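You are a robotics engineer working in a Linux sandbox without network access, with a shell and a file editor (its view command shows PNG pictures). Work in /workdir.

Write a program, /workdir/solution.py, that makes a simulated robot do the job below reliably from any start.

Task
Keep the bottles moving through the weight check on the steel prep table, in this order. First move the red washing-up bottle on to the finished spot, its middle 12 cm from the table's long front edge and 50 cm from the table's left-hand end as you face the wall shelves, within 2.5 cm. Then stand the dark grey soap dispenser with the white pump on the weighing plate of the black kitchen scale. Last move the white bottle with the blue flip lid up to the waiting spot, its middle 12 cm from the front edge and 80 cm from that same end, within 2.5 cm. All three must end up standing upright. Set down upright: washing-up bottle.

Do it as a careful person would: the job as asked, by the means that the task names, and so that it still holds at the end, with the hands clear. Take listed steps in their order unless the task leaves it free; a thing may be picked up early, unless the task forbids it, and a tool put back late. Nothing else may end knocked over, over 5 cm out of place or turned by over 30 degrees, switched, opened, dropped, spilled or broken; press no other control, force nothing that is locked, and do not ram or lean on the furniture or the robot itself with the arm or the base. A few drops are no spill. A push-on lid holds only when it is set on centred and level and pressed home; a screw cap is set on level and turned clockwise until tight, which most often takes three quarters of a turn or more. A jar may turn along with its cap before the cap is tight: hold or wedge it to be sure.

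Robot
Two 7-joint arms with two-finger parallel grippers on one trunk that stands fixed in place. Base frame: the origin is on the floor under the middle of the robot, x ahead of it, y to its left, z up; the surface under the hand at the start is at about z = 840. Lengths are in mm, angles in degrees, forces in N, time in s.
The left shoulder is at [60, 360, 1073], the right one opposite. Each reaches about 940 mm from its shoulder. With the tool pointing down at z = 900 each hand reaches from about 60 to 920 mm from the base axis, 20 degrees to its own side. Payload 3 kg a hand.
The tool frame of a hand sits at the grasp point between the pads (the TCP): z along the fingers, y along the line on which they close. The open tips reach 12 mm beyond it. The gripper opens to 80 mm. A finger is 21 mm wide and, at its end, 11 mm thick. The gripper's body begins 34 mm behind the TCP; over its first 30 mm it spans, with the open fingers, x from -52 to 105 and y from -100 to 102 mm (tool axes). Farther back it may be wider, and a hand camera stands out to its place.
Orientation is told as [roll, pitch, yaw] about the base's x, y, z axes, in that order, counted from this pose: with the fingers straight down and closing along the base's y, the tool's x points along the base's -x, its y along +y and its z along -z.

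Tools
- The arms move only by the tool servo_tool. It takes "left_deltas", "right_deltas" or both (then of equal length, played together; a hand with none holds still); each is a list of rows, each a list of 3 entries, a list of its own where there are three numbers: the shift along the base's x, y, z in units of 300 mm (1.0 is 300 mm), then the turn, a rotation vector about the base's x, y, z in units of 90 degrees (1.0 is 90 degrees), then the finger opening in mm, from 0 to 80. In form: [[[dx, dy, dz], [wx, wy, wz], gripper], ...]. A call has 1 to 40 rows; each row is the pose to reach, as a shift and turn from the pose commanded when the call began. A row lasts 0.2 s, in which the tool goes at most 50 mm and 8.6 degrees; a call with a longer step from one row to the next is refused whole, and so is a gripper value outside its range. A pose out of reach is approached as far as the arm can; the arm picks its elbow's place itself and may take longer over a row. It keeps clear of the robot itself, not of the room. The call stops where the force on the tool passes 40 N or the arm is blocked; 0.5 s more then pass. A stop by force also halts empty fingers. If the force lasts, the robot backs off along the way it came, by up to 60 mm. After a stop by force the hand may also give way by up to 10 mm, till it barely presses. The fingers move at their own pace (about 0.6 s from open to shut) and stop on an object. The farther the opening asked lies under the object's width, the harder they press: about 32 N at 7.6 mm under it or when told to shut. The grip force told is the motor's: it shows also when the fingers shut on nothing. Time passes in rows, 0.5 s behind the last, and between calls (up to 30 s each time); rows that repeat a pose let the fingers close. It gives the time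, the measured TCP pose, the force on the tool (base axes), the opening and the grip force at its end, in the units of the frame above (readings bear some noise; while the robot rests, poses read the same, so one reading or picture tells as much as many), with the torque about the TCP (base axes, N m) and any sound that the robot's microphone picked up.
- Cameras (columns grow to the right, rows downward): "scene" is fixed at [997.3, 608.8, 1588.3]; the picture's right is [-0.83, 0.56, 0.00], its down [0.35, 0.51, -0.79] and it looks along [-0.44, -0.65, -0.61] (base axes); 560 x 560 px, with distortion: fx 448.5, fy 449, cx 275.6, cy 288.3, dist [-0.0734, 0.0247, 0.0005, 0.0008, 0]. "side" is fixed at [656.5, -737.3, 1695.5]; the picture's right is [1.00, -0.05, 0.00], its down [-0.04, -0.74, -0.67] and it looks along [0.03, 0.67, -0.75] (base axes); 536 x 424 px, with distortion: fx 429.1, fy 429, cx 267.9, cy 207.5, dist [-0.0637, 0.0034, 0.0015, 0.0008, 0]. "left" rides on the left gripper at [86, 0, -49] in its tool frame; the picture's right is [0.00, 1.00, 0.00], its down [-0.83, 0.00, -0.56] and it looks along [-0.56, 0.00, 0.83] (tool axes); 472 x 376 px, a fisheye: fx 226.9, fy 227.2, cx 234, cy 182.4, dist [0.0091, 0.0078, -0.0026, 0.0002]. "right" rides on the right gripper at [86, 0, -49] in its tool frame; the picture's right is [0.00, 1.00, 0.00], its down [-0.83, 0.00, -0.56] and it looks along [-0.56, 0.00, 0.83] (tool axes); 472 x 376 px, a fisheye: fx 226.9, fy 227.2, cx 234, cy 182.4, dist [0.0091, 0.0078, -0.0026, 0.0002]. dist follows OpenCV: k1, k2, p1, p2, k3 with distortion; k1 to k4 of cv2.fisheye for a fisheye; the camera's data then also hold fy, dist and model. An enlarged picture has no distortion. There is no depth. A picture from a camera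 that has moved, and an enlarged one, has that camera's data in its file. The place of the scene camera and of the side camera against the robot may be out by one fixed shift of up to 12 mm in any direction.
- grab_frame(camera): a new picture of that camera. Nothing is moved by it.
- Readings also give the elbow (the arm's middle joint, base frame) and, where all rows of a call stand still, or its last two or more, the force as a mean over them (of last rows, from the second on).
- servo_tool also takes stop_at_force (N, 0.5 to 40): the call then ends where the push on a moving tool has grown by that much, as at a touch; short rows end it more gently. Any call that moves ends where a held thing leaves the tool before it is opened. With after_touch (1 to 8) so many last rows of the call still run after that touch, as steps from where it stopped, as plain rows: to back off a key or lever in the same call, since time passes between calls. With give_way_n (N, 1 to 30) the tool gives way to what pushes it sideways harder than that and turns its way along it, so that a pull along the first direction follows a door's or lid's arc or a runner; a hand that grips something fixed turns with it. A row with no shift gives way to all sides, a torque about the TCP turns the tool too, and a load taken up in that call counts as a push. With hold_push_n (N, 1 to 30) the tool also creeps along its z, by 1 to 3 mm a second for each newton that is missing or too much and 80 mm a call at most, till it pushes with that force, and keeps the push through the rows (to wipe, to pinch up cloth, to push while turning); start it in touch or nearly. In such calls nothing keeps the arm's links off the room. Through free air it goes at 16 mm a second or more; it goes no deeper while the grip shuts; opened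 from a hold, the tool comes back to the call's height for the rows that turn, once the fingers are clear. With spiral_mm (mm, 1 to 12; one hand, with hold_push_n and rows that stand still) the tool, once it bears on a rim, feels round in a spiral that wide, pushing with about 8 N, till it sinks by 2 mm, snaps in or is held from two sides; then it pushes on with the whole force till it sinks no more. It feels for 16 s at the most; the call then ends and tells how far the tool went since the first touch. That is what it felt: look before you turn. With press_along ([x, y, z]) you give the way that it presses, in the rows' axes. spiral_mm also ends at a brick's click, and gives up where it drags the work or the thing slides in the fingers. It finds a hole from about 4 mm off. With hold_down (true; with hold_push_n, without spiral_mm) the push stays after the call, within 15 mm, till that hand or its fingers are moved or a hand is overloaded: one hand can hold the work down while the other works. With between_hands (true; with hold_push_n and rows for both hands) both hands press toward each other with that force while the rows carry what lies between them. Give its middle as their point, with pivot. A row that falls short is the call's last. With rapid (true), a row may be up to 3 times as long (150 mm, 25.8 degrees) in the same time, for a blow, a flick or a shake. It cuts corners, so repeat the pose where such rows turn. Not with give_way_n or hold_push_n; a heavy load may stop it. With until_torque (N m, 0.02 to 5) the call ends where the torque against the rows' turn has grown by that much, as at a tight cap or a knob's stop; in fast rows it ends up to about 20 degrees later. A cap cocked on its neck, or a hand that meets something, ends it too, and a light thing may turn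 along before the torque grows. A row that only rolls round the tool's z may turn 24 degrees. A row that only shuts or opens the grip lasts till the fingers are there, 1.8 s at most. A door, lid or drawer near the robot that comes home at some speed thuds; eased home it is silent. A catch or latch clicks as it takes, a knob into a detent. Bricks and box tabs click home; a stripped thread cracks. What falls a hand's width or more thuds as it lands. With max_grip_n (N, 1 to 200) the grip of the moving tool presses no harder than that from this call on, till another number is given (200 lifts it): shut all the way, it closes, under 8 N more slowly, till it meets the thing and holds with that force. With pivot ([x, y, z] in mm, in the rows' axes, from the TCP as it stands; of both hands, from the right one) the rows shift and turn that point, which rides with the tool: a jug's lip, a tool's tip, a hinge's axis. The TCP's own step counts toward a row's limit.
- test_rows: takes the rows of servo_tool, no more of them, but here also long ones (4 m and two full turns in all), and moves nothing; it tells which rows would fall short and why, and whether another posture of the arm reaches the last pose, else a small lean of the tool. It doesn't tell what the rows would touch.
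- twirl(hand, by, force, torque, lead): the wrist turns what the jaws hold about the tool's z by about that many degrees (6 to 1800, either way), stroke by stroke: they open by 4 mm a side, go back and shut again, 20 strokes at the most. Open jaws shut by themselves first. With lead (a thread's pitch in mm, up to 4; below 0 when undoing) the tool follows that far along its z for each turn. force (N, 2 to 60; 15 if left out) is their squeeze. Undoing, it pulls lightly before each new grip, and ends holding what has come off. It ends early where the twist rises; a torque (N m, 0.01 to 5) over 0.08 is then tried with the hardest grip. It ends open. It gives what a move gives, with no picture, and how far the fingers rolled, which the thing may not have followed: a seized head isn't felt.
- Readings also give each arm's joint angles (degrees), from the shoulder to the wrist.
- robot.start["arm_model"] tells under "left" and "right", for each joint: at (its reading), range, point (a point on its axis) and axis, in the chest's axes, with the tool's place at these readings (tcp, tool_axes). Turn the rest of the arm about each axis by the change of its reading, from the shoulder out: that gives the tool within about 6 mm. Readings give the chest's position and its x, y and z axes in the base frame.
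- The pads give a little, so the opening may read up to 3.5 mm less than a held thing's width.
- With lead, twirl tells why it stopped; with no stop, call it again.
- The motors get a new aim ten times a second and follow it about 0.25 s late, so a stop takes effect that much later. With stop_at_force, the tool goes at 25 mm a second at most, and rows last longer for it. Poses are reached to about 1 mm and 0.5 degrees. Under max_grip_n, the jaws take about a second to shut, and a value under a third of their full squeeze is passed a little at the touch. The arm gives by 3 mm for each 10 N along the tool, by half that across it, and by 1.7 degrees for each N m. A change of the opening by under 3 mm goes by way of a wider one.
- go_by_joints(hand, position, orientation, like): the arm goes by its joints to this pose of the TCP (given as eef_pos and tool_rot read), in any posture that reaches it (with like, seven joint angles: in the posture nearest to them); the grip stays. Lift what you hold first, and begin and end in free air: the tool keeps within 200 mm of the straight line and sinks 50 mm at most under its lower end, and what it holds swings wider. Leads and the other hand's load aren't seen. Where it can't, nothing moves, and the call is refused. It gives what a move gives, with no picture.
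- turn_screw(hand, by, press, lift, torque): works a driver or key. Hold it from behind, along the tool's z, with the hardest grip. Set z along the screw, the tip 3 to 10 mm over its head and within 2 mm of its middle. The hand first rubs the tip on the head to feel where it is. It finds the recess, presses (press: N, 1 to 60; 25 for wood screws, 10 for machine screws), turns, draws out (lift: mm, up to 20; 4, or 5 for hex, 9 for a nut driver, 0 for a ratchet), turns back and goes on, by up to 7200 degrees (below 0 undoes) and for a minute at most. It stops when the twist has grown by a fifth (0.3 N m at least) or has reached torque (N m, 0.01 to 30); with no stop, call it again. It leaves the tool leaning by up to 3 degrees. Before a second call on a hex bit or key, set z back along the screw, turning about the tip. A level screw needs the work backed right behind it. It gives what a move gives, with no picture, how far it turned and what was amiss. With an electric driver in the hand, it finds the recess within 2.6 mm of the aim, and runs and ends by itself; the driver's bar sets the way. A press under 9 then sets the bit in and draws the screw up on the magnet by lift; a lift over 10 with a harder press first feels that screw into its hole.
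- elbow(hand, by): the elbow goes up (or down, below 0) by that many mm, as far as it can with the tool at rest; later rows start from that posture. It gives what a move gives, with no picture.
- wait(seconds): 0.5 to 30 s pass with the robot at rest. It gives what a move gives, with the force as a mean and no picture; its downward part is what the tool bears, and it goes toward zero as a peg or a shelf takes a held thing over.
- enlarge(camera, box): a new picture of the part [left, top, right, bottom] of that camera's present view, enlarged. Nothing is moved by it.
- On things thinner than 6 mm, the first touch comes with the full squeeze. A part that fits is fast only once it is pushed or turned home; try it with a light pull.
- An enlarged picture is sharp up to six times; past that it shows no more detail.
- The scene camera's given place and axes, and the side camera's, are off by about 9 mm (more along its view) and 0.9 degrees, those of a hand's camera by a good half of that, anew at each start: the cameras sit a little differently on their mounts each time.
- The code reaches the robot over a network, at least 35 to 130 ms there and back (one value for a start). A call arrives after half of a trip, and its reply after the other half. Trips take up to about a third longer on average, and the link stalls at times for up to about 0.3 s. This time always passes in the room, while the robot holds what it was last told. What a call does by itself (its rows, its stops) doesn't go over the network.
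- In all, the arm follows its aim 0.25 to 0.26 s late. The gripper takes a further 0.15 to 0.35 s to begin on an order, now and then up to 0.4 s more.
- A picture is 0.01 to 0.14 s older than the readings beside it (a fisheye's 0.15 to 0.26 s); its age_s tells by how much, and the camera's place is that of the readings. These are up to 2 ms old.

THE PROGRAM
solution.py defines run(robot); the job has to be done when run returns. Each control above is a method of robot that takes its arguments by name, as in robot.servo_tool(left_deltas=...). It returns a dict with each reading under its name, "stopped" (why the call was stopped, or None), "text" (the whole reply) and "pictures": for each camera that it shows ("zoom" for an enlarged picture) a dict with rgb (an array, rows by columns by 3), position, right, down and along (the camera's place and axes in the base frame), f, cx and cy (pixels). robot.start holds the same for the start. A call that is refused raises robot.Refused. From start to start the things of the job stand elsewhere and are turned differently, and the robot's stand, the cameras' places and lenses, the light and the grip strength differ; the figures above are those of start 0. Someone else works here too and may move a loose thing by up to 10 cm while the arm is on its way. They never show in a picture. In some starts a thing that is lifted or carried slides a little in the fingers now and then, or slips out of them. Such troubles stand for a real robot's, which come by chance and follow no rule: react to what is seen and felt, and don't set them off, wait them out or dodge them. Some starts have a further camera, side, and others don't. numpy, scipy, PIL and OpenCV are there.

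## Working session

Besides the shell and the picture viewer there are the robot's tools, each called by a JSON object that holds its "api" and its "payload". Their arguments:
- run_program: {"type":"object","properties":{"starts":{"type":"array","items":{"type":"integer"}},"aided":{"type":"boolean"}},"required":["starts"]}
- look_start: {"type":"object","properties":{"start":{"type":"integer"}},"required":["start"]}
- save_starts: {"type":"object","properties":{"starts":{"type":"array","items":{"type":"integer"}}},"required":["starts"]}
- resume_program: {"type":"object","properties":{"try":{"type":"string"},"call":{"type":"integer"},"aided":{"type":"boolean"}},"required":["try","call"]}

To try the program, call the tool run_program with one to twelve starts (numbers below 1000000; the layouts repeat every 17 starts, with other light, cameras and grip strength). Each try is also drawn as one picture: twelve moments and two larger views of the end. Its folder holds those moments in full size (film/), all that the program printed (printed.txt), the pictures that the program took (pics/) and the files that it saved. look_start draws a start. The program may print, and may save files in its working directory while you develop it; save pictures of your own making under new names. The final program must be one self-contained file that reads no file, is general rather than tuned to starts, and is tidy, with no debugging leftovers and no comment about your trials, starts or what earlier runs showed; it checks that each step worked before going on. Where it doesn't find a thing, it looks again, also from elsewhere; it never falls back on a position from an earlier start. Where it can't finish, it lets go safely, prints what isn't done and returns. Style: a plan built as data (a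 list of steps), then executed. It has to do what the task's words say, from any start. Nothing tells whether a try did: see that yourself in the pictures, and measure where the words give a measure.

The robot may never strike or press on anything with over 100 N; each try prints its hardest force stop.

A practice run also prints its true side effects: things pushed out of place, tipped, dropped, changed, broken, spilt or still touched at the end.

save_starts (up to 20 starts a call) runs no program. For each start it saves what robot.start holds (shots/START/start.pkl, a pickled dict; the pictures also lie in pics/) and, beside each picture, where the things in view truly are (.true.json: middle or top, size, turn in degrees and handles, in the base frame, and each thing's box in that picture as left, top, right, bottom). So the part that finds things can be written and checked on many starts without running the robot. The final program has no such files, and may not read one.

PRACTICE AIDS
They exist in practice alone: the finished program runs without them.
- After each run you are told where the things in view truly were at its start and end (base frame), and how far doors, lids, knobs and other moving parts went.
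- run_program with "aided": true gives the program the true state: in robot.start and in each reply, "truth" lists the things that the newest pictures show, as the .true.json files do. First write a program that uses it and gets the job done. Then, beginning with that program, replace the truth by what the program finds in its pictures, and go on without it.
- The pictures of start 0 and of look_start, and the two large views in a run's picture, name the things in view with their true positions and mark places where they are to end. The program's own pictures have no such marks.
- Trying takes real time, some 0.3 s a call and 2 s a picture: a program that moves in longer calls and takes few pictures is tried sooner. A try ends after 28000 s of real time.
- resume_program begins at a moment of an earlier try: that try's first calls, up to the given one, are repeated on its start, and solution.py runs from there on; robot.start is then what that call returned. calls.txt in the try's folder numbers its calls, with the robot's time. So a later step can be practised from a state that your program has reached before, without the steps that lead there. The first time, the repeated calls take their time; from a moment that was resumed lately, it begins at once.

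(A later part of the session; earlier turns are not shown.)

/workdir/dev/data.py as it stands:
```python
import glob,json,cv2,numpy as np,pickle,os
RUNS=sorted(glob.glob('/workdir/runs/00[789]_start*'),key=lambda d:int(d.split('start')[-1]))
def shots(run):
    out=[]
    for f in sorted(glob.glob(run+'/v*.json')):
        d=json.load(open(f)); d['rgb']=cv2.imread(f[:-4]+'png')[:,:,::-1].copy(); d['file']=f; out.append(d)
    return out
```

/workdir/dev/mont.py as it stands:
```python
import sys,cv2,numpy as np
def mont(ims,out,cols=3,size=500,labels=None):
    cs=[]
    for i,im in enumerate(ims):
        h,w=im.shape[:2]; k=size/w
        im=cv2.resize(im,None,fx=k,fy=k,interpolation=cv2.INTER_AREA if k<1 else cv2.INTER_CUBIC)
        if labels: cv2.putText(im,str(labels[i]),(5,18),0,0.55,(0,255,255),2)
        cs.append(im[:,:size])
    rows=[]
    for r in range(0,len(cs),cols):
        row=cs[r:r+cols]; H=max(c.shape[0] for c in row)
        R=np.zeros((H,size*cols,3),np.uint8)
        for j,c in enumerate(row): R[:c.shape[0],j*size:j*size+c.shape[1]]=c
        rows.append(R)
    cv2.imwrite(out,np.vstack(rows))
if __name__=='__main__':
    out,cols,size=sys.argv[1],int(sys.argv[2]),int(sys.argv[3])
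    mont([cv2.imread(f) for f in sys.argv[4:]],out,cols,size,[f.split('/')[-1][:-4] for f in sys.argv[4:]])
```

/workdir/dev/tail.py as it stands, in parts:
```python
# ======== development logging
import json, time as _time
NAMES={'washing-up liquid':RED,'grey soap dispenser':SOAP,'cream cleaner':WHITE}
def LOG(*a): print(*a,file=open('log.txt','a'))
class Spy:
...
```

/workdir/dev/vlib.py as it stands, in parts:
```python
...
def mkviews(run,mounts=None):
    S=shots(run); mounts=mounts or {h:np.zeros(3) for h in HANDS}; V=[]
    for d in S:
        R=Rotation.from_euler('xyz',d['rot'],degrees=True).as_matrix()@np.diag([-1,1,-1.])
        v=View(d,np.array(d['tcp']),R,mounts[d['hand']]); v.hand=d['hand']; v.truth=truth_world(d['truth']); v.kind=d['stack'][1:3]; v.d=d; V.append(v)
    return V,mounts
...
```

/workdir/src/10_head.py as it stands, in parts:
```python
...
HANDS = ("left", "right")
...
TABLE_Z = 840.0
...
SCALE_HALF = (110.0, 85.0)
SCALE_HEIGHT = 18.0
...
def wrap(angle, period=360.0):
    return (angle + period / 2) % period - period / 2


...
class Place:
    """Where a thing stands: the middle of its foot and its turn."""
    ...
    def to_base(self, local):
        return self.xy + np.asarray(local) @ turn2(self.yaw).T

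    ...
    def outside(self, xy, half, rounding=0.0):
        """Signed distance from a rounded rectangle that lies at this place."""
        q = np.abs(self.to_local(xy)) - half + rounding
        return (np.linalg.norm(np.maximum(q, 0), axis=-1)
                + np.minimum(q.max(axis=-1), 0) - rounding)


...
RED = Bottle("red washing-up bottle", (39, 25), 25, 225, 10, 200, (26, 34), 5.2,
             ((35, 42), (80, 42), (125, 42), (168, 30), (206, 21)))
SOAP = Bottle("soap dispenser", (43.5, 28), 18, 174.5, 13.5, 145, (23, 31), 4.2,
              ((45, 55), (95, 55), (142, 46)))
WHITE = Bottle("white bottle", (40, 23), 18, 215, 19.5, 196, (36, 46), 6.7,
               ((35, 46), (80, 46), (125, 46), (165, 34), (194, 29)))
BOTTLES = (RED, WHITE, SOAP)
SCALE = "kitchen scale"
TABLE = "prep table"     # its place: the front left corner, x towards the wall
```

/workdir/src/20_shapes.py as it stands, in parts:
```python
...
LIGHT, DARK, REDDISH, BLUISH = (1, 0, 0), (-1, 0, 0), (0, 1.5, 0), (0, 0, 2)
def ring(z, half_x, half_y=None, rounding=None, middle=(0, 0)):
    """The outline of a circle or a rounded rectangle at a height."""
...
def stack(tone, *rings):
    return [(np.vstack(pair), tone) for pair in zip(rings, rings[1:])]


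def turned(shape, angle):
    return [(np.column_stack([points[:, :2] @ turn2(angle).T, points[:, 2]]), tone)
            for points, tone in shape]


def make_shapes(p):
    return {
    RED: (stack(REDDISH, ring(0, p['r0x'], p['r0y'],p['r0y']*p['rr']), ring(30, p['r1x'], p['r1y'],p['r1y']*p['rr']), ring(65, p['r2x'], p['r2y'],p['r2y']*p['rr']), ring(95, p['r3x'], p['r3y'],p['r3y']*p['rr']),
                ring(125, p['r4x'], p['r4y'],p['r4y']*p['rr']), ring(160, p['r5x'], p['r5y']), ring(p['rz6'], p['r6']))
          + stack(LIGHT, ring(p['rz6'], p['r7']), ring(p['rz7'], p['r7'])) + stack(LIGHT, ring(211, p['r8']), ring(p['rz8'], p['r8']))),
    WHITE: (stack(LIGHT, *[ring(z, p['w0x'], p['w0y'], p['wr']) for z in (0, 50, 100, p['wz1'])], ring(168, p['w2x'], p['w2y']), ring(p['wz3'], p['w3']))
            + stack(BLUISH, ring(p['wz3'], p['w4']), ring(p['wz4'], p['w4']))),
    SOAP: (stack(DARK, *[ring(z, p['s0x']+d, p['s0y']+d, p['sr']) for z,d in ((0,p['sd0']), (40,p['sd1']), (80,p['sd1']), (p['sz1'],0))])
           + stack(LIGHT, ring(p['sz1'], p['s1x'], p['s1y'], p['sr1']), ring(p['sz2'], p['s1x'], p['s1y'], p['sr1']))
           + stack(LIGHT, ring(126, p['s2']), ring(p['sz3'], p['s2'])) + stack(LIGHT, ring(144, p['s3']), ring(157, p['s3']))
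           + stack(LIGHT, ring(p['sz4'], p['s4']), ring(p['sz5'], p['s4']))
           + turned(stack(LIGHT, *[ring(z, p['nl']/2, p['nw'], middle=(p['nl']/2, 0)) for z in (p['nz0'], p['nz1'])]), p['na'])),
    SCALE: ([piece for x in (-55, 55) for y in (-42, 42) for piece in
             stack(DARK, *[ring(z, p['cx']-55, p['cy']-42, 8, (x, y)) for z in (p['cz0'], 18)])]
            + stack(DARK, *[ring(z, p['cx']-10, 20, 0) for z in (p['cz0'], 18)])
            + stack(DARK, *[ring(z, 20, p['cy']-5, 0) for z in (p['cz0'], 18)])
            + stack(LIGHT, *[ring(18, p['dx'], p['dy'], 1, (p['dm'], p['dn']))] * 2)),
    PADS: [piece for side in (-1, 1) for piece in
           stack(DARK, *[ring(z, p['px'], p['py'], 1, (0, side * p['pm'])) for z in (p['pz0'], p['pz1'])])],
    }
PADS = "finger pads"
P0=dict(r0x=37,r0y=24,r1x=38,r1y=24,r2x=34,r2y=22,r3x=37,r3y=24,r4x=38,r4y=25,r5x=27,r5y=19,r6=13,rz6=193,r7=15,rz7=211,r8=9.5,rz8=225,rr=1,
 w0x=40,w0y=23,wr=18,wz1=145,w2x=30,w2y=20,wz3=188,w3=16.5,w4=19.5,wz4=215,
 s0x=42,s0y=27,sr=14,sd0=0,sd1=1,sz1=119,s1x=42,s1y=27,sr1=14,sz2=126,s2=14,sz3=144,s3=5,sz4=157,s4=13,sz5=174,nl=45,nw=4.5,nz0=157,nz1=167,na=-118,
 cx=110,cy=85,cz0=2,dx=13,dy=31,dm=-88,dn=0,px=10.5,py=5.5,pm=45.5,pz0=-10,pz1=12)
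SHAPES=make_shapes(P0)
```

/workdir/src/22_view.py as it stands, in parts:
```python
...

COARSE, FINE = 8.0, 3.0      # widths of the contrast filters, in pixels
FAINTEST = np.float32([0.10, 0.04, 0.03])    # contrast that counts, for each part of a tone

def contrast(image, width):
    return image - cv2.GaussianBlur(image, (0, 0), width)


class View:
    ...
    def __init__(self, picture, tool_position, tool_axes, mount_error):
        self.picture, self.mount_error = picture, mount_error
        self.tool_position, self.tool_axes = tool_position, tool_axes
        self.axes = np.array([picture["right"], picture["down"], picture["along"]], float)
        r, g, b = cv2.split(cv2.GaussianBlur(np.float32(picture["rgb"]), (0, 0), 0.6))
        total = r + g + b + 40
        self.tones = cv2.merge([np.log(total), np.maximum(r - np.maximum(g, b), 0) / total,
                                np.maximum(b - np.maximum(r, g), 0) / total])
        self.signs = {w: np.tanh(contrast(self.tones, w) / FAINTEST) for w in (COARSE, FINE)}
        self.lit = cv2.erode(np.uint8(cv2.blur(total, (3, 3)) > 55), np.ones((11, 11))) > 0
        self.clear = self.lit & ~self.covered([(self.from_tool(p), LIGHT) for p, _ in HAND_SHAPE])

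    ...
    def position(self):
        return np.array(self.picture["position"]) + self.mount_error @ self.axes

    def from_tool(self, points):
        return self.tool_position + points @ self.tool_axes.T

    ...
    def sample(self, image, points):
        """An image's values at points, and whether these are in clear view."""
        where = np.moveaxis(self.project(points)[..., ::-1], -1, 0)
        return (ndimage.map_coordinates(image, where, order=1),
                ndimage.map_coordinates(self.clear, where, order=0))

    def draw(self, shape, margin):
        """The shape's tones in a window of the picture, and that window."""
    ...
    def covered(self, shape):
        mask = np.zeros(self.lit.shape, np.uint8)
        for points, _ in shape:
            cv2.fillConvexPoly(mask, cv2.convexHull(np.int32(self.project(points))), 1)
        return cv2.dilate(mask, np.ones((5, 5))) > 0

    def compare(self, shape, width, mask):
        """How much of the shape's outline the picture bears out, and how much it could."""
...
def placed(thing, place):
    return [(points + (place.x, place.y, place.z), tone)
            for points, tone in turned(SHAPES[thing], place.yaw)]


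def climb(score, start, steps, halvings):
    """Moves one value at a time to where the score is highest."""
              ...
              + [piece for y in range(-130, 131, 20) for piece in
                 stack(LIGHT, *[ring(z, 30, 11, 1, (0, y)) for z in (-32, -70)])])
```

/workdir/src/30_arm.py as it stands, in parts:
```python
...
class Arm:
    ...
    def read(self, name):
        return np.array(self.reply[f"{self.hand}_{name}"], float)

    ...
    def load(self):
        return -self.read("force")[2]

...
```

View /workdir/viz/m1.jpg

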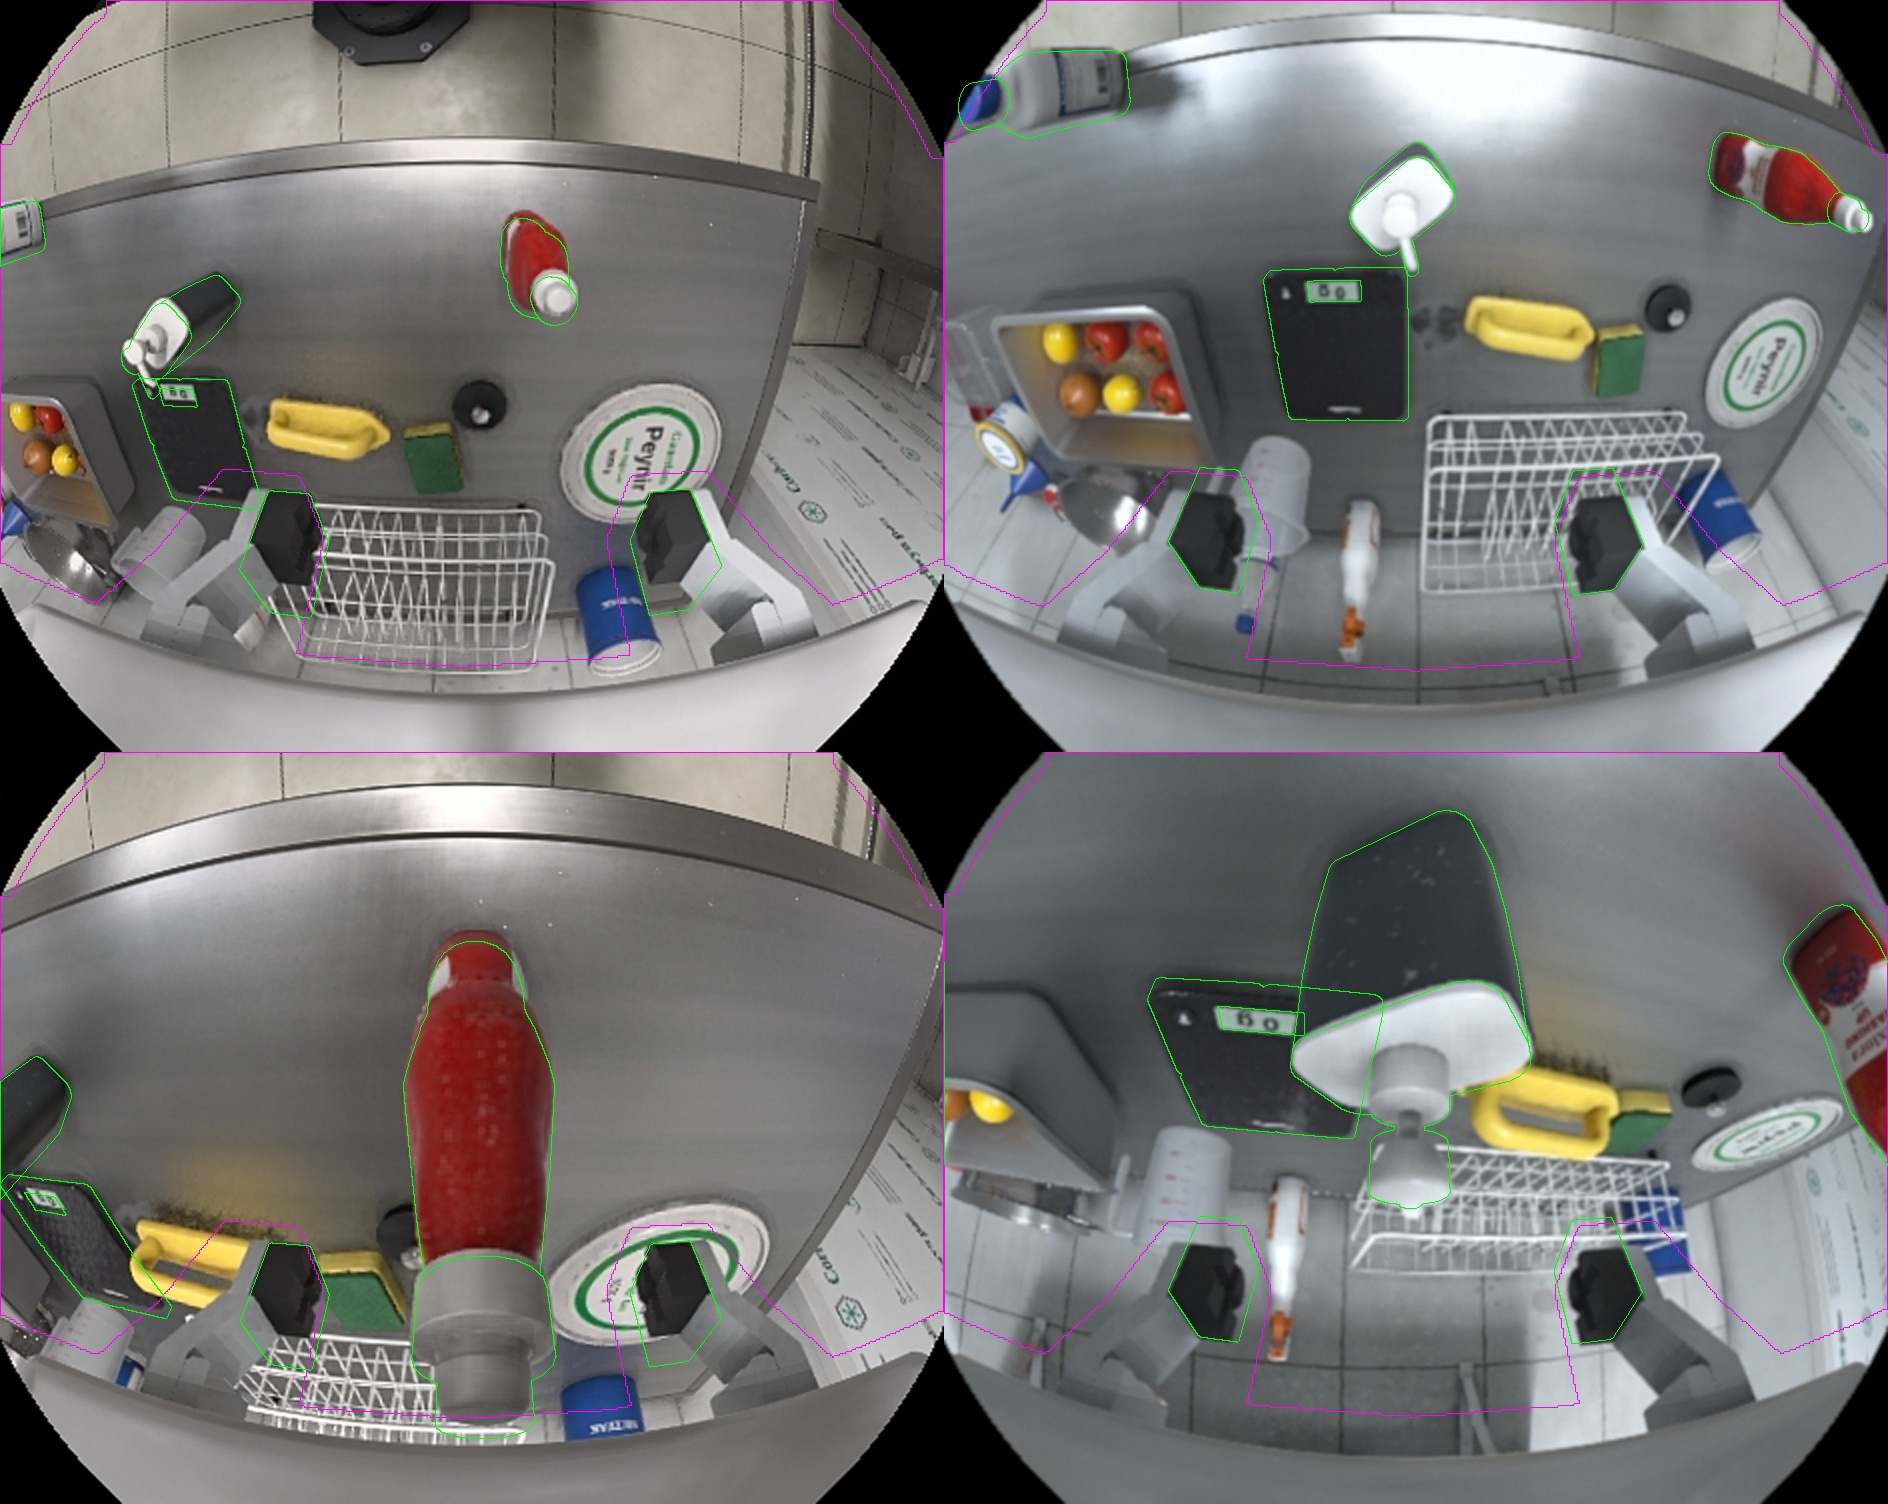

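```bash
cd /workdir; cat > dev/truemount.py <<'E'
exec(open('/workdir/dev/vlib.py').read())
import multiprocessing as mp
if os.path.exists('/workdir/dev/P.json'): SHAPES.update(make_shapes(json.load(open('/workdir/dev/P.json'))))
def items_of(v):
    out=[]
    for t in (*BOTTLES,SCALE):
        if t not in v.truth: continue
        p=v.truth[t]; d=np.linalg.norm(p.xy-v.position[:2])
        if d>480: continue
        occ=[pc for b in BOTTLES if b is not t and b in v.truth and (t is SCALE or np.linalg.norm(v.truth[b].xy-v.position[:2])<d) for pc in placed(b,v.truth[b])]
        m=v.clear&~v.covered(occ)
        if v.compare(placed(t,p),FINE,m)[1]>20: out.append((v,t,m))
    return out
def setm(vs,e):
    for v in vs:
        v.mount_error=np.array(e[:3]); v.axes=Rotation.from_rotvec(e[3:],degrees=True).as_matrix()@np.array([v.picture[k] for k in ('right','down','along')])
def one(r):
    V,M=mkviews(r); res={}
    for h in HANDS:
        vs=[v for v in V if v.hand==h]
        sv=[v for v in vs if v.kind[0]=='survey']; gl=[v for v in vs if v.kind[0]!='survey']
        vs=sv[:2]+sv[-2:]+gl[::max(1,len(gl)//5)][:6]
        I=[(v,placed(t,v.truth[t]),m) for v in vs for v,t,m in items_of(v)]
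        def sc(e):
            setm(vs,e); a=np.array([v.compare(s,W,m) for v,s,m in I]); return np.mean(a[:,0]/(a[:,1]+20))-0.0005*np.sum(np.square(e[3:])/0.09)
        old=OLD.get(r,{}).get(h)
        if old is None: W=COARSE; e,q=climb(lambda e:sc([*e,0,0,0]),[0,0,0],[3,3,3],0); e=[*e,0,0,0]
        else: e=old
        W=FINE
        # rotate about a point 200 mm ahead to decouple
        def ex(u): return np.array([u[0]+3.5*u[4],u[1]-3.5*u[3],*u[2:]])
        e=np.array(e); u=np.array([e[0]-3.5*e[4],e[1]+3.5*e[3],*e[2:]])
        u,q=climb(lambda u:sc(ex(u)),u,[1,1,1,.3,.3,.3],1); res[h]=ex(u).tolist()
        print(r[-7:],h,np.round(res[h],2),round(q,3),len(I),flush=True)
    return r,res
OLD=json.load(open('/workdir/dev/mounts.json')) if os.path.exists('/workdir/dev/mounts.json') else {}
if __name__=='__main__':
    with mp.Pool(2) as p: json.dump(dict(p.map(one,RUNS,1)),open('/workdir/dev/mounts.json','w'))
E
time OMP_NUM_THREADS=1 OPENBLAS_NUM_THREADS=1 python3 dev/truemount.py
```

```text
_start0 left [-4.    0.38 -4.5   0.75  0.    0.15] 0.4 12
_start1 left [ 1.95 -5.5  -5.    0.   -0.3   0.15] 0.399 15
_start0 right [ 1.98  2.52 -0.5  -0.15 -0.15  0.3 ] 0.342 31
_start1 right [ 2.05  3.08 -1.   -0.45  0.3   0.3 ] 0.336 30
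_start2 left [ 0.   -5.05 -4.    0.3   0.    0.  ] 0.373 12
_start3 left [ 0.5  -3.48  1.   -0.15  0.    0.  ] 0.394 16
_start2 right [-2.48  2.48  8.    0.15  0.15  0.15] 0.33 25
_start3 right [ 5.5  -3.5   6.    0.    0.    0.15] 0.374 28
_start4 left [-2.45 -1.5   2.5   0.    0.3  -0.3 ] 0.33 21
_start5 left [-3.1 -2.6 -2.5  0.6 -0.6  0. ] 0.325 23
_start4 right [1.02 2.98 1.5  0.15 0.15 0.  ] 0.308 30
_start6 left [-3.58  1.88 -2.5   0.75 -0.45 -0.3 ] 0.395 10
_start5 right [-8.07 -1.05 -9.    0.3  -0.45  0.  ] 0.294 33
_start7 left [ 2.45  2.   -1.5   0.   -0.3  -0.3 ] 0.374 11
_start6 right [ 0.48 -0.9   7.5  -0.6  -0.15  0.3 ] 0.339 24
_start7 right [ 2.5   8.   -3.    0.    0.    0.45] 0.346 28
_start8 left [ 1.48  6.98 -3.5   0.15 -0.15 -0.3 ] 0.365 14
_start9 left [ 9.4  -1.62  3.    0.75 -0.6   0.3 ] 0.366 11
_start8 right [ 5.55 -2.1   6.5   0.6   0.3   0.3 ] 0.358 29
_start9 right [-4.03 -0.03  3.5   0.15 -0.15  0.45] 0.294 29
start10 left [-1.02 -4.57  5.5   0.45 -0.15 -0.15] 0.385 13
start11 left [-3.45 -0.1   5.    0.6   0.3   0.15] 0.312 27
start10 right [ 1.95 -0.07  4.    0.45 -0.3  -0.75] 0.331 30
start12 left [-0.52 -0.07  1.5   0.45 -0.15 -0.75] 0.34 11
start11 right [ 3.   -1.5  -5.5   0.    0.   -0.15] 0.348 22
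start12 right [-1.05  0.   -2.5   0.   -0.3   0.3 ] 0.296 28
start13 left [-3.1   2.45  2.5   0.3  -0.6   0.  ] 0.316 15
start14 left [-4.  -0.1  2.   0.6  0.   0.3] 0.416 9
start13 right [-4.47 -0.5  -9.5   0.    0.15 -0.3 ] 0.32 32
start14 right [ 0.52 -2.07  5.    0.45  0.15 -0.45] 0.324 29
start15 left [ 2.48  2.02  3.5  -0.15 -0.15 -0.3 ] 0.399 9
start16 left [-2.5   3.98 -4.5   0.15  0.    0.  ] 0.308 27
start15 right [ 1.02  2.48 -4.    0.15  0.15 -0.3 ] 0.311 33
start16 right [-1.    0.52  6.   -0.15  0.   -0.3 ] 0.358 33
real	1m48.536s
user	3m21.722s
sys	0m4.795s
```

```bash
cd /workdir; cat > dev/tuneshape.py <<'E'
exec(open('/workdir/dev/truemount.py').read().split("if __name__")[0])
import random
P=json.load(open('/workdir/dev/P.json')) if os.path.exists('/workdir/dev/P.json') else dict(P0,px=9,py=4,pm=44,pz0=-6,pz1=11)
def tune(job):
    random.seed(1); out={}
    for thing,pre in job:
        I=[]
        for r in RUNS:
            V,M=mkviews(r)
            for h in HANDS: setm([v for v in V if v.hand==h],OLD[r][h])
            if thing==PADS: C=[(v,thing,v.lit) for h in HANDS for v in [v for v in V if v.hand==h][:2]]
            else:
                random.shuffle(V); C=[]
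                for kind,n in (('survey',3),('glance',3)):
                    c=[]
                    for v in V:
                        if v.kind[0]==kind and len(c)<n and thing in v.truth and np.linalg.norm(v.truth[thing].xy-v.position[:2])<(380 if kind=='survey' or thing==SCALE else 200): c+=[i for i in items_of(v) if i[1]==thing]
                    C+=c
            for v,_,_ in C: v.tones=None; v.signs.pop(COARSE,None); v.d['rgb']=None
            I+=C
        keys=[k for k in P if any(k.startswith(a) for a in pre)]
        def sc(x):
            SHAPES.update(make_shapes({**P,**dict(zip(keys,x))}))
            a=np.array([v.compare([(v.from_tool(p),t) for p,t in SHAPES[PADS]] if thing==PADS else placed(thing,v.truth[thing]),FINE,m) for v,_,m in I]); return np.mean(a[:,0]/(a[:,1]+20))
        x0=[P[k] for k in keys]; q0=sc(x0)
        x,q=climb(sc,x0,[0.1 if k=='rr' else 1 for k in keys],1); out.update(zip(keys,x.tolist()))
        print(getattr(thing,'name',thing),len(I),round(q0,3),round(q,3),{k:(a,round(b,1)) for k,a,b in zip(keys,x0,x.tolist())},flush=True)
    return out
def j(i): return tune([[(PADS,'p'),(SOAP,'sn')],[(RED,'r'),(WHITE,'w'),(SCALE,'cd')]][i])
with mp.Pool(2) as p:
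    for o in p.map(j,[0,1]): P.update(o)
json.dump(P,open('/workdir/dev/P.json','w'))
E
time OMP_NUM_THREADS=1 OPENBLAS_NUM_THREADS=1 python3 dev/tuneshape.py
```

```text
finger pads 68 0.225 0.311 {'px': (9, 10.0), 'py': (4, 4.0), 'pm': (44, 45.0), 'pz0': (-6, -5.5), 'pz1': (11, 11.5)}
red washing-up bottle 102 0.399 0.461 {'r0x': (37, 38.0), 'r0y': (24, 20.0), 'r1x': (38, 40.5), 'r1y': (24, 15.5), 'r2x': (34, 35.0), 'r2y': (22, 15.5), 'r3x': (37, 37.0), 'r3y': (24, 23.0), 'r4x': (38, 36.5), 'r4y': (25, 24.5), 'r5x': (27, 23.5), 'r5y': (19, 18.0), 'r6': (13, 12.5), 'rz6': (193, 193.5), 'r7': (15, 15.0), 'rz7': (211, 210.0), 'r8': (9.5, 8.5), 'rz8': (225, 223.5), 'rr': (1, 1.0)}
white bottle 102 0.298 0.399 {'w0x': (40, 40.0), 'w0y': (23, 20.0), 'wr': (18, 18.0), 'wz1': (145, 148.0), 'w2x': (30, 29.0), 'w2y': (20, 17.0), 'wz3': (188, 191.5), 'w3': (16.5, 16.5), 'w4': (19.5, 19.5), 'wz4': (215, 214.0)}
soap dispenser 102 0.331 0.46 {'s0x': (42, 41.0), 's0y': (27, 26.0), 'sr': (14, 17.0), 'sd0': (0, 0.0), 'sd1': (1, 0.0), 'sz1': (119, 117.5), 's1x': (42, 42.0), 's1y': (27, 26.5), 'sr1': (14, 18.5), 'sz2': (126, 122.5), 's2': (14, 14.5), 'sz3': (144, 142.0), 's3': (5, 7.5), 'sz4': (157, 155.5), 's4': (13, 12.5), 'sz5': (174, 172.5), 'nl': (45, 37.5), 'nw': (4.5, 4.0), 'nz0': (157, 166.5), 'nz1': (167, 169.5), 'na': (-118, -117.0)}
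kitchen scale 101 0.417 0.516 {'cx': (110, 106.5), 'cy': (85, 83.5), 'cz0': (2, 4.5), 'dx': (13, 13.5), 'dy': (31, 31.0), 'dm': (-88, -86.5), 'dn': (0, 0.0)}
real	4m33.081s
user	8m3.801s
sys	0m3.659s
```

```bash
cd /workdir; python3 - <<'E'
exec(open('/workdir/dev/truemount.py').read().split("if __name__")[0])
r=RUNS[0]; V,M=mkviews(r)
for h in HANDS: setm([v for v in V if v.hand==h],OLD[r][h])
ims=[]
for v,sh in ((V[2],[(V[2].from_tool(p),t) for p,t in SHAPES[PADS]]),(V[12],placed(SOAP,V[12].truth[SOAP]))):
    im,w=v.draw(sh,6); e=contrast(im,3); s=v.signs[FINE][w]; print(im.min(),im.max(),v.compare(sh,FINE,v.lit))
    for a in (im,e*2,s): ims.append(cv2.cvtColor(np.uint8(np.clip(a[...,0]*127+128,0,255)),cv2.COLOR_GRAY2BGR))
mont(ims,'viz/m1.jpg',3,450)
E
```

```text
-1.0 0.0 [ 74.05504 211.97302]
-1.0 1.0 [254.71692 575.3768 ]
```

View /workdir/viz/m1.jpg

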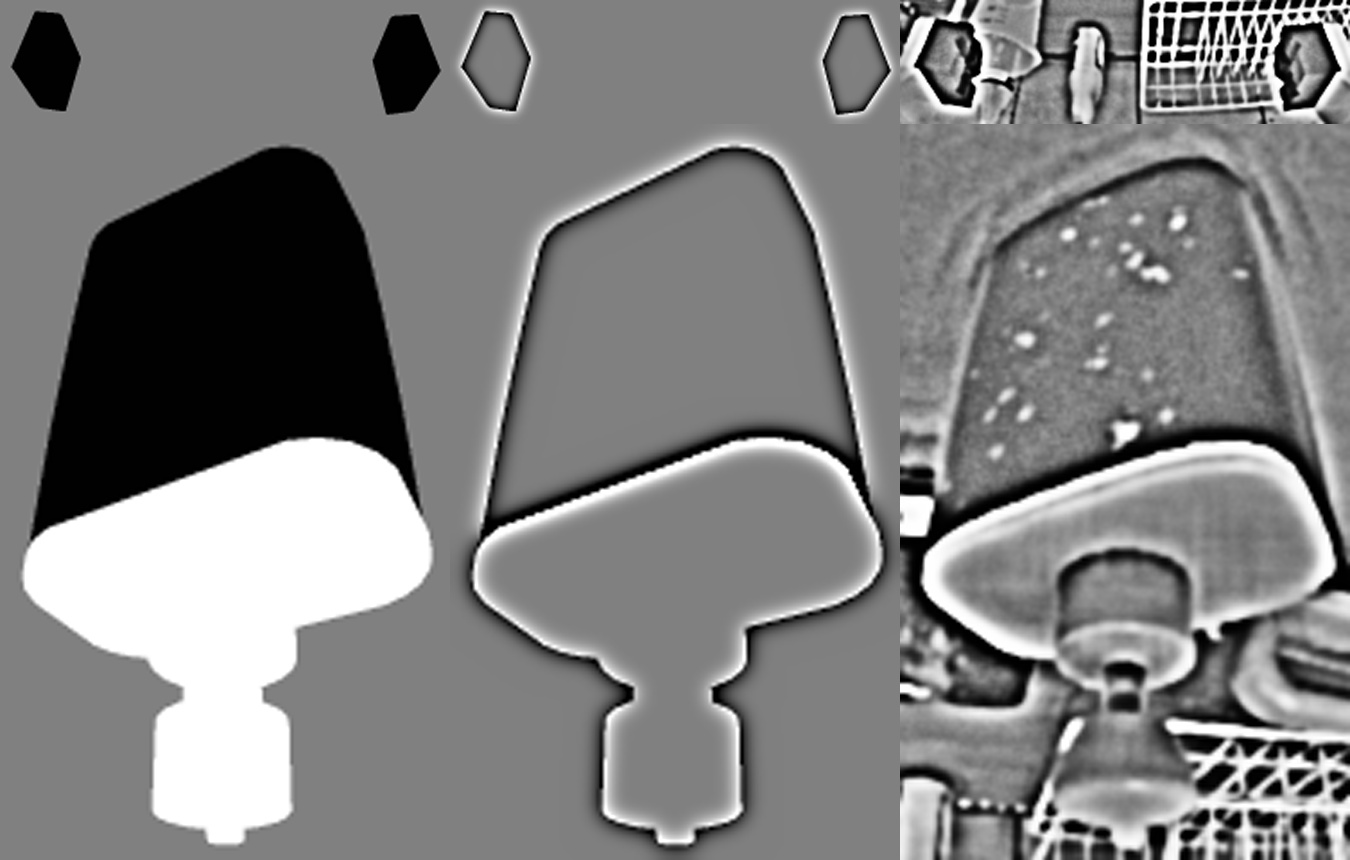

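```bash
cd /workdir; cat > dev/rim.py <<'E'
exec(open('/workdir/dev/truemount.py').read().split("if __name__")[0])
rowsF=[];rowsL=[]
for r in RUNS[::2]:
    V,M=mkviews(r)
    for h in HANDS: setm([v for v in V if v.hand==h],OLD[r][h])
    seen=set()
    for v in V:
        key=tuple(np.round(np.array(v.d['tcp'])/30))
        if key in seen: continue
        seen.add(key); T=v.truth[TABLE]; c=v.position
        u=np.arange(-40,60,.25)
        for kind,rows in (('F',rowsF),('L',rowsL)):
            if kind=='F':
                s=c[1]+np.arange(-150,150,5.); s=s[s<T.y-40]; P=np.stack(np.broadcast_arrays(T.x+u[None],s[:,None],840.),-1); slope=(c[0]-T.x)/(c[2]-840)
            else:
                s=T.x+np.arange(40,260,5.); P=np.stack(np.broadcast_arrays(s[:,None],T.y-u[None],840.),-1); slope=(T.y-c[1])/(c[2]-840)
            val,ok=v.sample(v.tones[...,0],P)
            ok=ok.all(1)
            if ok.sum()<20: continue
            p=np.median(val[ok],0); p=(p-np.median(p)); p=p/np.abs(p).max()
            rows.append((slope,p))
ims=[]
for rows in (rowsF,rowsL):
    rows.sort(key=lambda a:a[0]); im=np.repeat(np.uint8(np.array([p for _,p in rows])*120+128),7,0); im=cv2.cvtColor(cv2.resize(im,None,fx=2,fy=1),cv2.COLOR_GRAY2BGR)
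    for k in range(-40,60,10): cv2.line(im,((k+40)*8,0),((k+40)*8,im.shape[0]),(0,200,0) if k else (0,0,255),1); cv2.putText(im,str(k),((k+40)*8+2,12),0,.45,(0,0,255),1)
    for i in range(0,len(rows),5): cv2.putText(im,'%.2f'%rows[i][0],(2,i*7+10),0,.4,(0,255,255),1)
    ims.append(im)
mont(ims,'viz/m1.jpg',2,800)
E
python3 dev/rim.py
```

```text
(no output)
```

View /workdir/viz/m1.jpg

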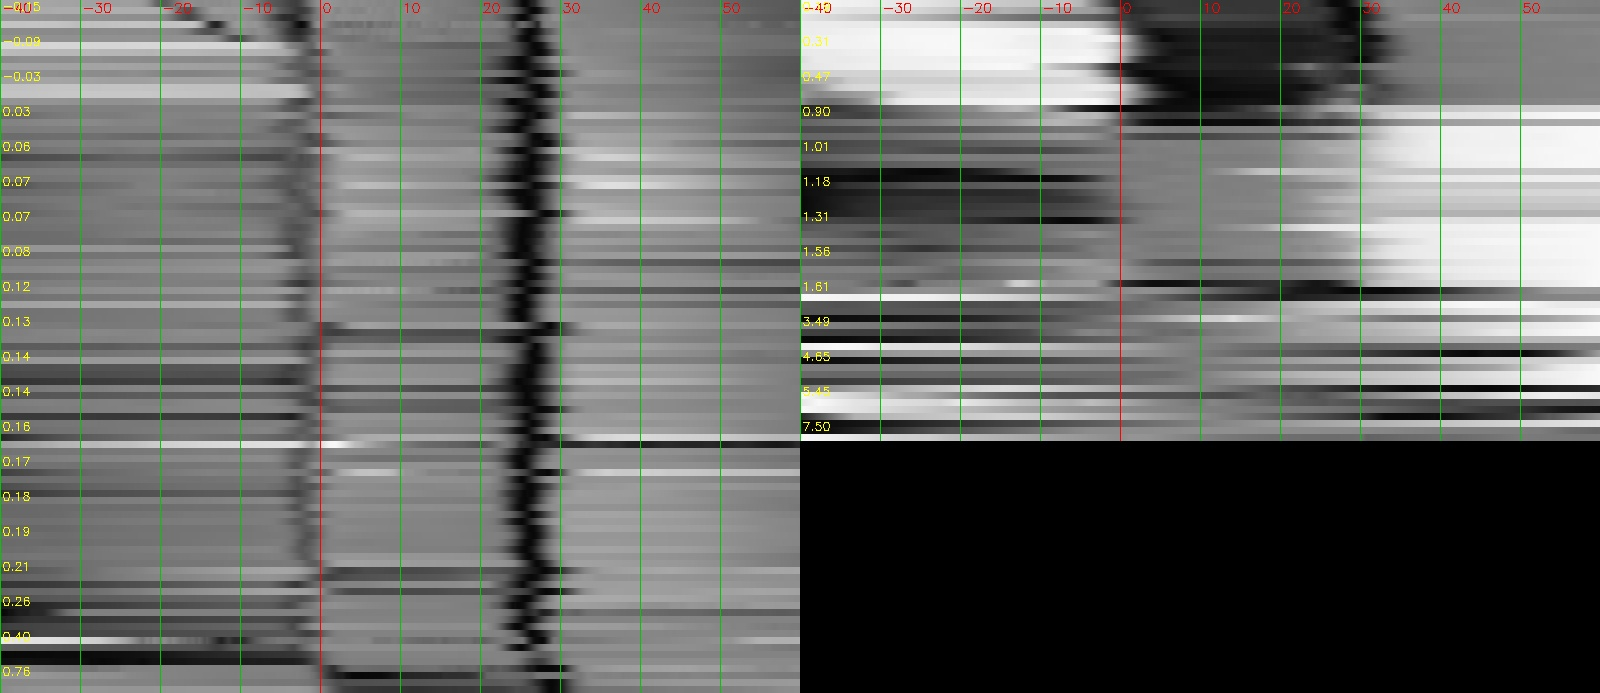

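```bash
cd /workdir; python3 - <<'E'
p='src/22_view.py'; s=open(p).read()
s=s.replace("""    return image - cv2.GaussianBlur(image, (0, 0), width)""","""    return cv2.GaussianBlur(image, (0, 0), width / 3) - cv2.GaussianBlur(image, (0, 0), width)""")
s=s.replace("cv2.split(cv2.GaussianBlur(np.float32(picture[\"rgb\"]), (0, 0), 0.6))","cv2.split(np.float32(picture[\"rgb\"]))")
s=s.replace("COARSE, FINE = 8.0, 3.0","COARSE, FINE = 7.0, 3.0").replace("[0.10, 0.04, 0.03]","[0.05, 0.025, 0.02]")
s=s.replace("ring(z, 30, 11, 1, (0, y)) for z in (-32, -70)","ring(z, 26, 11, 1, (0, y)) for z in (-33, -70)")
open(p,'w').write(s)
p='src/20_shapes.py'; s=open(p).read()
s=s.replace("*[ring(z, p['px'], p['py'], 1, (0, side * p['pm'])) for z in (p['pz0'], p['pz1'])]","ring(p['pz0'], p['px'], p['py'], 1, (p['pu'], side * p['pm'])), ring(p['pz1'], p['px1'], p['py1'], 1, (p['pu1'], side * p['pm1']))")
s=s.replace("pz0=-10,pz1=12)","pz0=-10,pz1=12,pu=0,pu1=0,px1=10,py1=4,pm1=45)")
s=s.replace("SHAPES=make_shapes(P0)","import json\nP0.update(json.load(open('/workdir/dev/P.json')))\nSHAPES=make_shapes(P0)")
s=s.replace("+ stack(LIGHT, ring(p['sz4'], p['s4']), ring(p['sz5'], p['s4']))","+ stack(LIGHT, ring(p['sz4'], p['s5']), ring(p['sz6'], p['s4']), ring(p['sz5'], p['s6']))").replace("s4=13,","s4=13,s5=8,s6=12,sz6=169,")
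open(p,'w').write(s)
for p in ('dev/truemount.py',):
    s=open(p).read(); s=s.replace("if os.path.exists('/workdir/dev/P.json'): SHAPES.update(make_shapes(json.load(open('/workdir/dev/P.json'))))\n",""); open(p,'w').write(s)
p='dev/tuneshape.py'; s=open(p).read(); import re
s=re.sub(r"P=json.load.*\n","P=dict(P0)\n",s,1); open(p,'w').write(s)
E
cat > src/24_find.py <<'E'


# ---------------------------------------------------------------- finding

GOOD_FIT = 0.36          # share of a shape's outline that a true find bears out
FRONT_RIM, END_RIM = (-2.0, 26.0), (0.0, 30.0)      # lines along the table's edges
MAP_STEP = 1.5


def find_table(views):
    """The table's front left corner, from the two lines of its rim."""
    xs, ys = np.arange(350, 1000, MAP_STEP), np.arange(-700, 1100, MAP_STEP)
    points = np.stack(np.broadcast_arrays(xs[:, None], ys, TABLE_Z), -1)
    edges, seen = np.zeros((2, len(xs), len(ys))), 0.3
    for view in views:
        light, clear = view.sample(view.tones[..., 0], points)
        clear &= np.abs(ys - view.position[1]) < 620
        for axis in (0, 1):
            slope = ndimage.gaussian_filter(light, np.roll((1, 8), axis), np.roll((1, 0), axis))
            edges[axis] += clear * np.tanh(np.abs(slope) / 0.03)
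        seen = seen + clear
    edges /= seen

    def along_lines(edge_map, origin, inward, spans, offsets):
        xy = origin.to_base(offsets[:, None, None] * inward + spans[:, None] * inward[::-1])
        index = np.moveaxis((xy - (xs[0], ys[0])) / MAP_STEP, -1, 0)
        return ndimage.map_coordinates(edge_map, index, order=1)

    def rim(edge_map, origin, inward, spans, offsets, lines):
        outer, inner = (along_lines(edge_map, origin, inward, spans, offsets + line).mean(axis=1)
                        for line in lines)
        return ndimage.gaussian_filter1d(np.sqrt(outer * inner), 2)

    ahead, rightwards = np.array([1.0, 0.0]), np.array([0.0, -1.0])
    depths, yaws = np.arange(380.0, 720), np.arange(-10, 10.1, 0.25)
    fronts = np.array([rim(edges[0], Place(0, 0, yaw), ahead, np.arange(-500, 550, 10.0),
                           depths, FRONT_RIM) for yaw in yaws])
    turn, depth = np.unravel_index(fronts.argmax(), fronts.shape)
    front = Place(*Place(0, 0, yaws[turn]).to_base((depths[depth], 0)), yaws[turn])

    ends = np.arange(-1000.0, -500)
    sides = rim(edges[1], front, rightwards, -np.arange(40, 260, 5.0), ends, END_RIM)
    line = along_lines(edges[0], front, rightwards, -np.arange(23, 30.0), ends).mean(axis=1)
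    line_begins = ndimage.gaussian_filter1d(line, 30, order=1) * 75
    end = (sides + line_begins / 2).argmax()
    DBG['table']=(fronts.max(), sides[end], line_begins[end], np.where(np.abs(np.arange(len(ends))-end)>15,sides+line_begins/2,0).max(), np.where(np.abs(np.arange(len(depths))-depth)>12,fronts,0).max())
    if min(fronts.max(), sides[end]) < 0.2:
        return None
    return Place(*front.to_base(ends[end] * rightwards), front.yaw)
DBG={}

def foot_height(thing, xy, world):
    on_scale = thing is not SCALE and SCALE in world and world[SCALE].outside(xy, SCALE_HALF) < 0
    return TABLE_Z + SCALE_HEIGHT * on_scale


def likely_places(thing, views, world):
    """Where the middles of the shape's pieces best show their tones, best first."""
    depths, yaws = ((150, 560), range(0, 360, 15)) if thing is SCALE else ((0, 500), [0])
    grid = np.stack(np.meshgrid(np.arange(*depths, 10), np.arange(-1500, -50, 10)), -1)
    xy = world[TABLE].to_base(grid)
    foot = np.dstack([xy, np.broadcast_to(foot_height(thing, xy, world), xy.shape[:2])])
    tones = {tone for _, tone in SHAPES[thing]}
    scores = np.ones((len(yaws), *xy.shape[:2]))
    for tone in tones:
        shows = [np.clip((view.tones - np.median(view.tones[view.clear], axis=0))
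                         @ np.float32(tone) / 0.4, 0, 1) for view in views]
        for score, yaw in zip(scores, yaws):
            middles = np.array([p.mean(axis=0) for p, t in turned(SHAPES[thing], yaw) if t == tone])
            shown, seen = 0, 0.7
            for view, image in zip(views, shows):
                value, clear = view.sample(image, foot[..., None, :] + middles)
                clear &= np.linalg.norm(xy - view.position[:2], axis=-1, keepdims=True) < 600
                shown, seen = shown + (value * clear).mean(axis=-1), seen + clear.mean(axis=-1)
            score *= shown / seen
    best = scores.max(axis=0)
    peaks = np.argwhere(best == ndimage.maximum_filter(best, 7))
    peaks = sorted(map(tuple, peaks), key=lambda at: -best[at])[:6]
    return [Place(*xy[at], yaws[scores[:, at[0], at[1]].argmax()], foot[at][2]) for at in peaks]


class Fit:
    """Compares one thing's shape with some views, near a guessed place."""

    def __init__(self, thing, guess, views, world):
        self.thing, self.guess, self.sights = thing, guess, []
        for view in views:
            away = np.linalg.norm(guess.xy - view.position[:2])
            in_front = [piece for other in BOTTLES if other in world and other is not thing
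                        and (thing is SCALE or away > np.linalg.norm(world[other].xy - view.position[:2]))
                        for piece in placed(other, world[other])]
            if away < 560:
                self.sights.append((view, view.clear & ~view.covered(in_front)))

    def compare(self, state, width):
        shape = placed(self.thing, Place(*state, self.guess.z))
        return sum((view.compare(shape, width, mask) for view, mask in self.sights), np.zeros(2))

    def score(self, state, width=FINE):
        agreed, possible = self.compare(state, width)
        return agreed / (possible + 25)

    def best(self, yaws):
        """The best place near the guess, starting from some turns, and its score."""
        def rough(state):
            return self.score(state, COARSE)

        period = 360 if self.thing in (SOAP, SCALE) else 180
        state = max(([*self.guess.xy, yaw] for yaw in yaws), key=rough)
        state, _ = climb(rough, state, (8, 8, 12), 1)
        state, _ = climb(rough, max((state + (0, 0, yaw - yaws[0]) for yaw in yaws), key=rough), (4, 4, 6), 0)
        fits = [climb(self.score, state + (0, 0, flip), (2, 2, 3), 1) for flip in range(0, period, 180)]
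        (x, y, yaw), score = max(fits, key=lambda fit: fit[1])
        DBG['flip']=abs(fits[0][1]-fits[-1][1])
        return Place(x, y, wrap(yaw, period), self.guess.z), score


def find(thing, views, world):
    """Looks for a thing where it was last, then wherever it may be."""
    if thing in world:
        place, score = Fit(thing, world[thing], views, world).best([world[thing].yaw])
        DBG['q']=score
        if score > 1.3 * GOOD_FIT:
            return place
    found, top = None, GOOD_FIT
    for guess in likely_places(thing, views, world):
        yaws = [guess.yaw] if thing is SCALE else range(0, 180, 20)
        place, score = Fit(thing, guess, views, world).best(yaws)
        if score > top:
            found, top = place, score; DBG['q']=score
        if top > 1.3 * GOOD_FIT:
            break
    return found


def calibrate(views):
    """Finds how far a camera sits off its stated place, from the finger pads in its views."""
    def score(error, width):
        views[0].mount_error[:] = error
        return sum(view.compare([(view.from_tool(points), tone) for points, tone in SHAPES[PADS]],
                                width, view.lit)[0] * (1 + error[2] / -140) for view in views)

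    rough, _ = climb(lambda error: score(error, COARSE), np.zeros(3), (3, 3, 4), 1)
    views[0].mount_error[:], _ = climb(lambda error: score(error, FINE), rough, (1, 1, 1), 2)
E
python3 - <<'E'
p='/workdir/src/24_find.py'; s=open(p).read()
s=s.replace("""        return sum(view.compare([(view.from_tool(points), tone) for points, tone in SHAPES[PADS]],
                                width, view.lit)[0] * (1 + error[2] / -140) for view in views)
""","""        agreed, possible = sum(
            view.compare([(view.from_tool(p), tone) for p, tone in SHAPES[PADS]], width, view.lit)
            for view in views)
        return agreed / possible
""")
open(p,'w').write(s)
E
export OMP_NUM_THREADS=1 OPENBLAS_NUM_THREADS=1; python3 dev/truemount.py | tail -4; timeout 440 python3 dev/tuneshape.py
```

```text
start14 right [ 0.03 -1.57  3.5   0.45  0.15 -0.45] 0.522 29
start15 right [ 1.    1.95 -2.5   0.3   0.   -0.3 ] 0.522 33
start16 left [-1.48  3.45 -4.5   0.3   0.15  0.  ] 0.455 27
start16 right [-1.5 -1.   6.5  0.   0.  -0.6] 0.528 33
finger pads 68 0.426 0.551 {'px': (10.0, 10.0), 'py': (4.0, 4.5), 'pm': (45.0, 45.0), 'pz0': (-5.5, -4.5), 'pz1': (11.5, 11.5), 'pu': (0, 0.0), 'pu1': (0, -1.0), 'px1': (10, 7.5), 'py1': (4, 5.0), 'pm1': (45, 45.5)}
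red washing-up bottle 102 0.559 0.561 {'r0x': (38.0, 38.0), 'r0y': (20.0, 20.0), 'r1x': (40.5, 40.5), 'r1y': (15.5, 16.5), 'r2x': (35.0, 35.0), 'r2y': (15.5, 12.5), 'r3x': (37.0, 37.0), 'r3y': (23.0, 23.0), 'r4x': (36.5, 37.0), 'r4y': (24.5, 24.0), 'r5x': (23.5, 23.0), 'r5y': (18.0, 18.0), 'r6': (12.5, 12.5), 'rz6': (193.5, 194.0), 'r7': (15.0, 15.0), 'rz7': (210.0, 210.0), 'r8': (8.5, 8.5), 'rz8': (223.5, 223.5), 'rr': (1.0, 1.0)}
white bottle 102 0.495 0.501 {'w0x': (40.0, 40.0), 'w0y': (20.0, 20.0), 'wr': (18.0, 19.0), 'wz1': (148.0, 148.5), 'w2x': (29.0, 29.0), 'w2y': (17.0, 16.5), 'wz3': (191.5, 191.0), 'w3': (16.5, 16.5), 'w4': (19.5, 19.5), 'wz4': (214.0, 214.0)}
kitchen scale 101 0.611 0.614 {'cx': (106.5, 106.5), 'cy': (83.5, 83.5), 'cz0': (4.5, 4.5), 'dx': (13.5, 13.0), 'dy': (31.0, 31.0), 'dm': (-86.5, -86.0), 'dn': (0.0, 0.0)}
soap dispenser 102 0.553 0.562 {'s0x': (41.0, 41.5), 's0y': (26.0, 26.0), 'sr': (17.0, 17.5), 'sd0': (0.0, 0.0), 'sd1': (0.0, 0.0), 'sz1': (117.5, 117.5), 's1x': (42.0, 42.0), 's1y': (26.5, 26.5), 'sr1': (18.5, 19.5), 'sz2': (122.5, 122.5), 's2': (14.5, 15.0), 'sz3': (142.0, 141.5), 's3': (7.5, 8.0), 'sz4': (155.5, 153.5), 's4': (12.5, 14.0), 's5': (8, 10.0), 's6': (12, 11.5), 'sz6': (169, 169.5), 'sz5': (172.5, 173.0), 'nl': (37.5, 37.5), 'nw': (4.0, 4.0), 'nz0': (166.5, 167.0), 'nz1': (169.5, 169.5), 'na': (-117.0, -117.0)}<stdin>:16: DeprecationWarning: 'count' is passed as positional argument
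```

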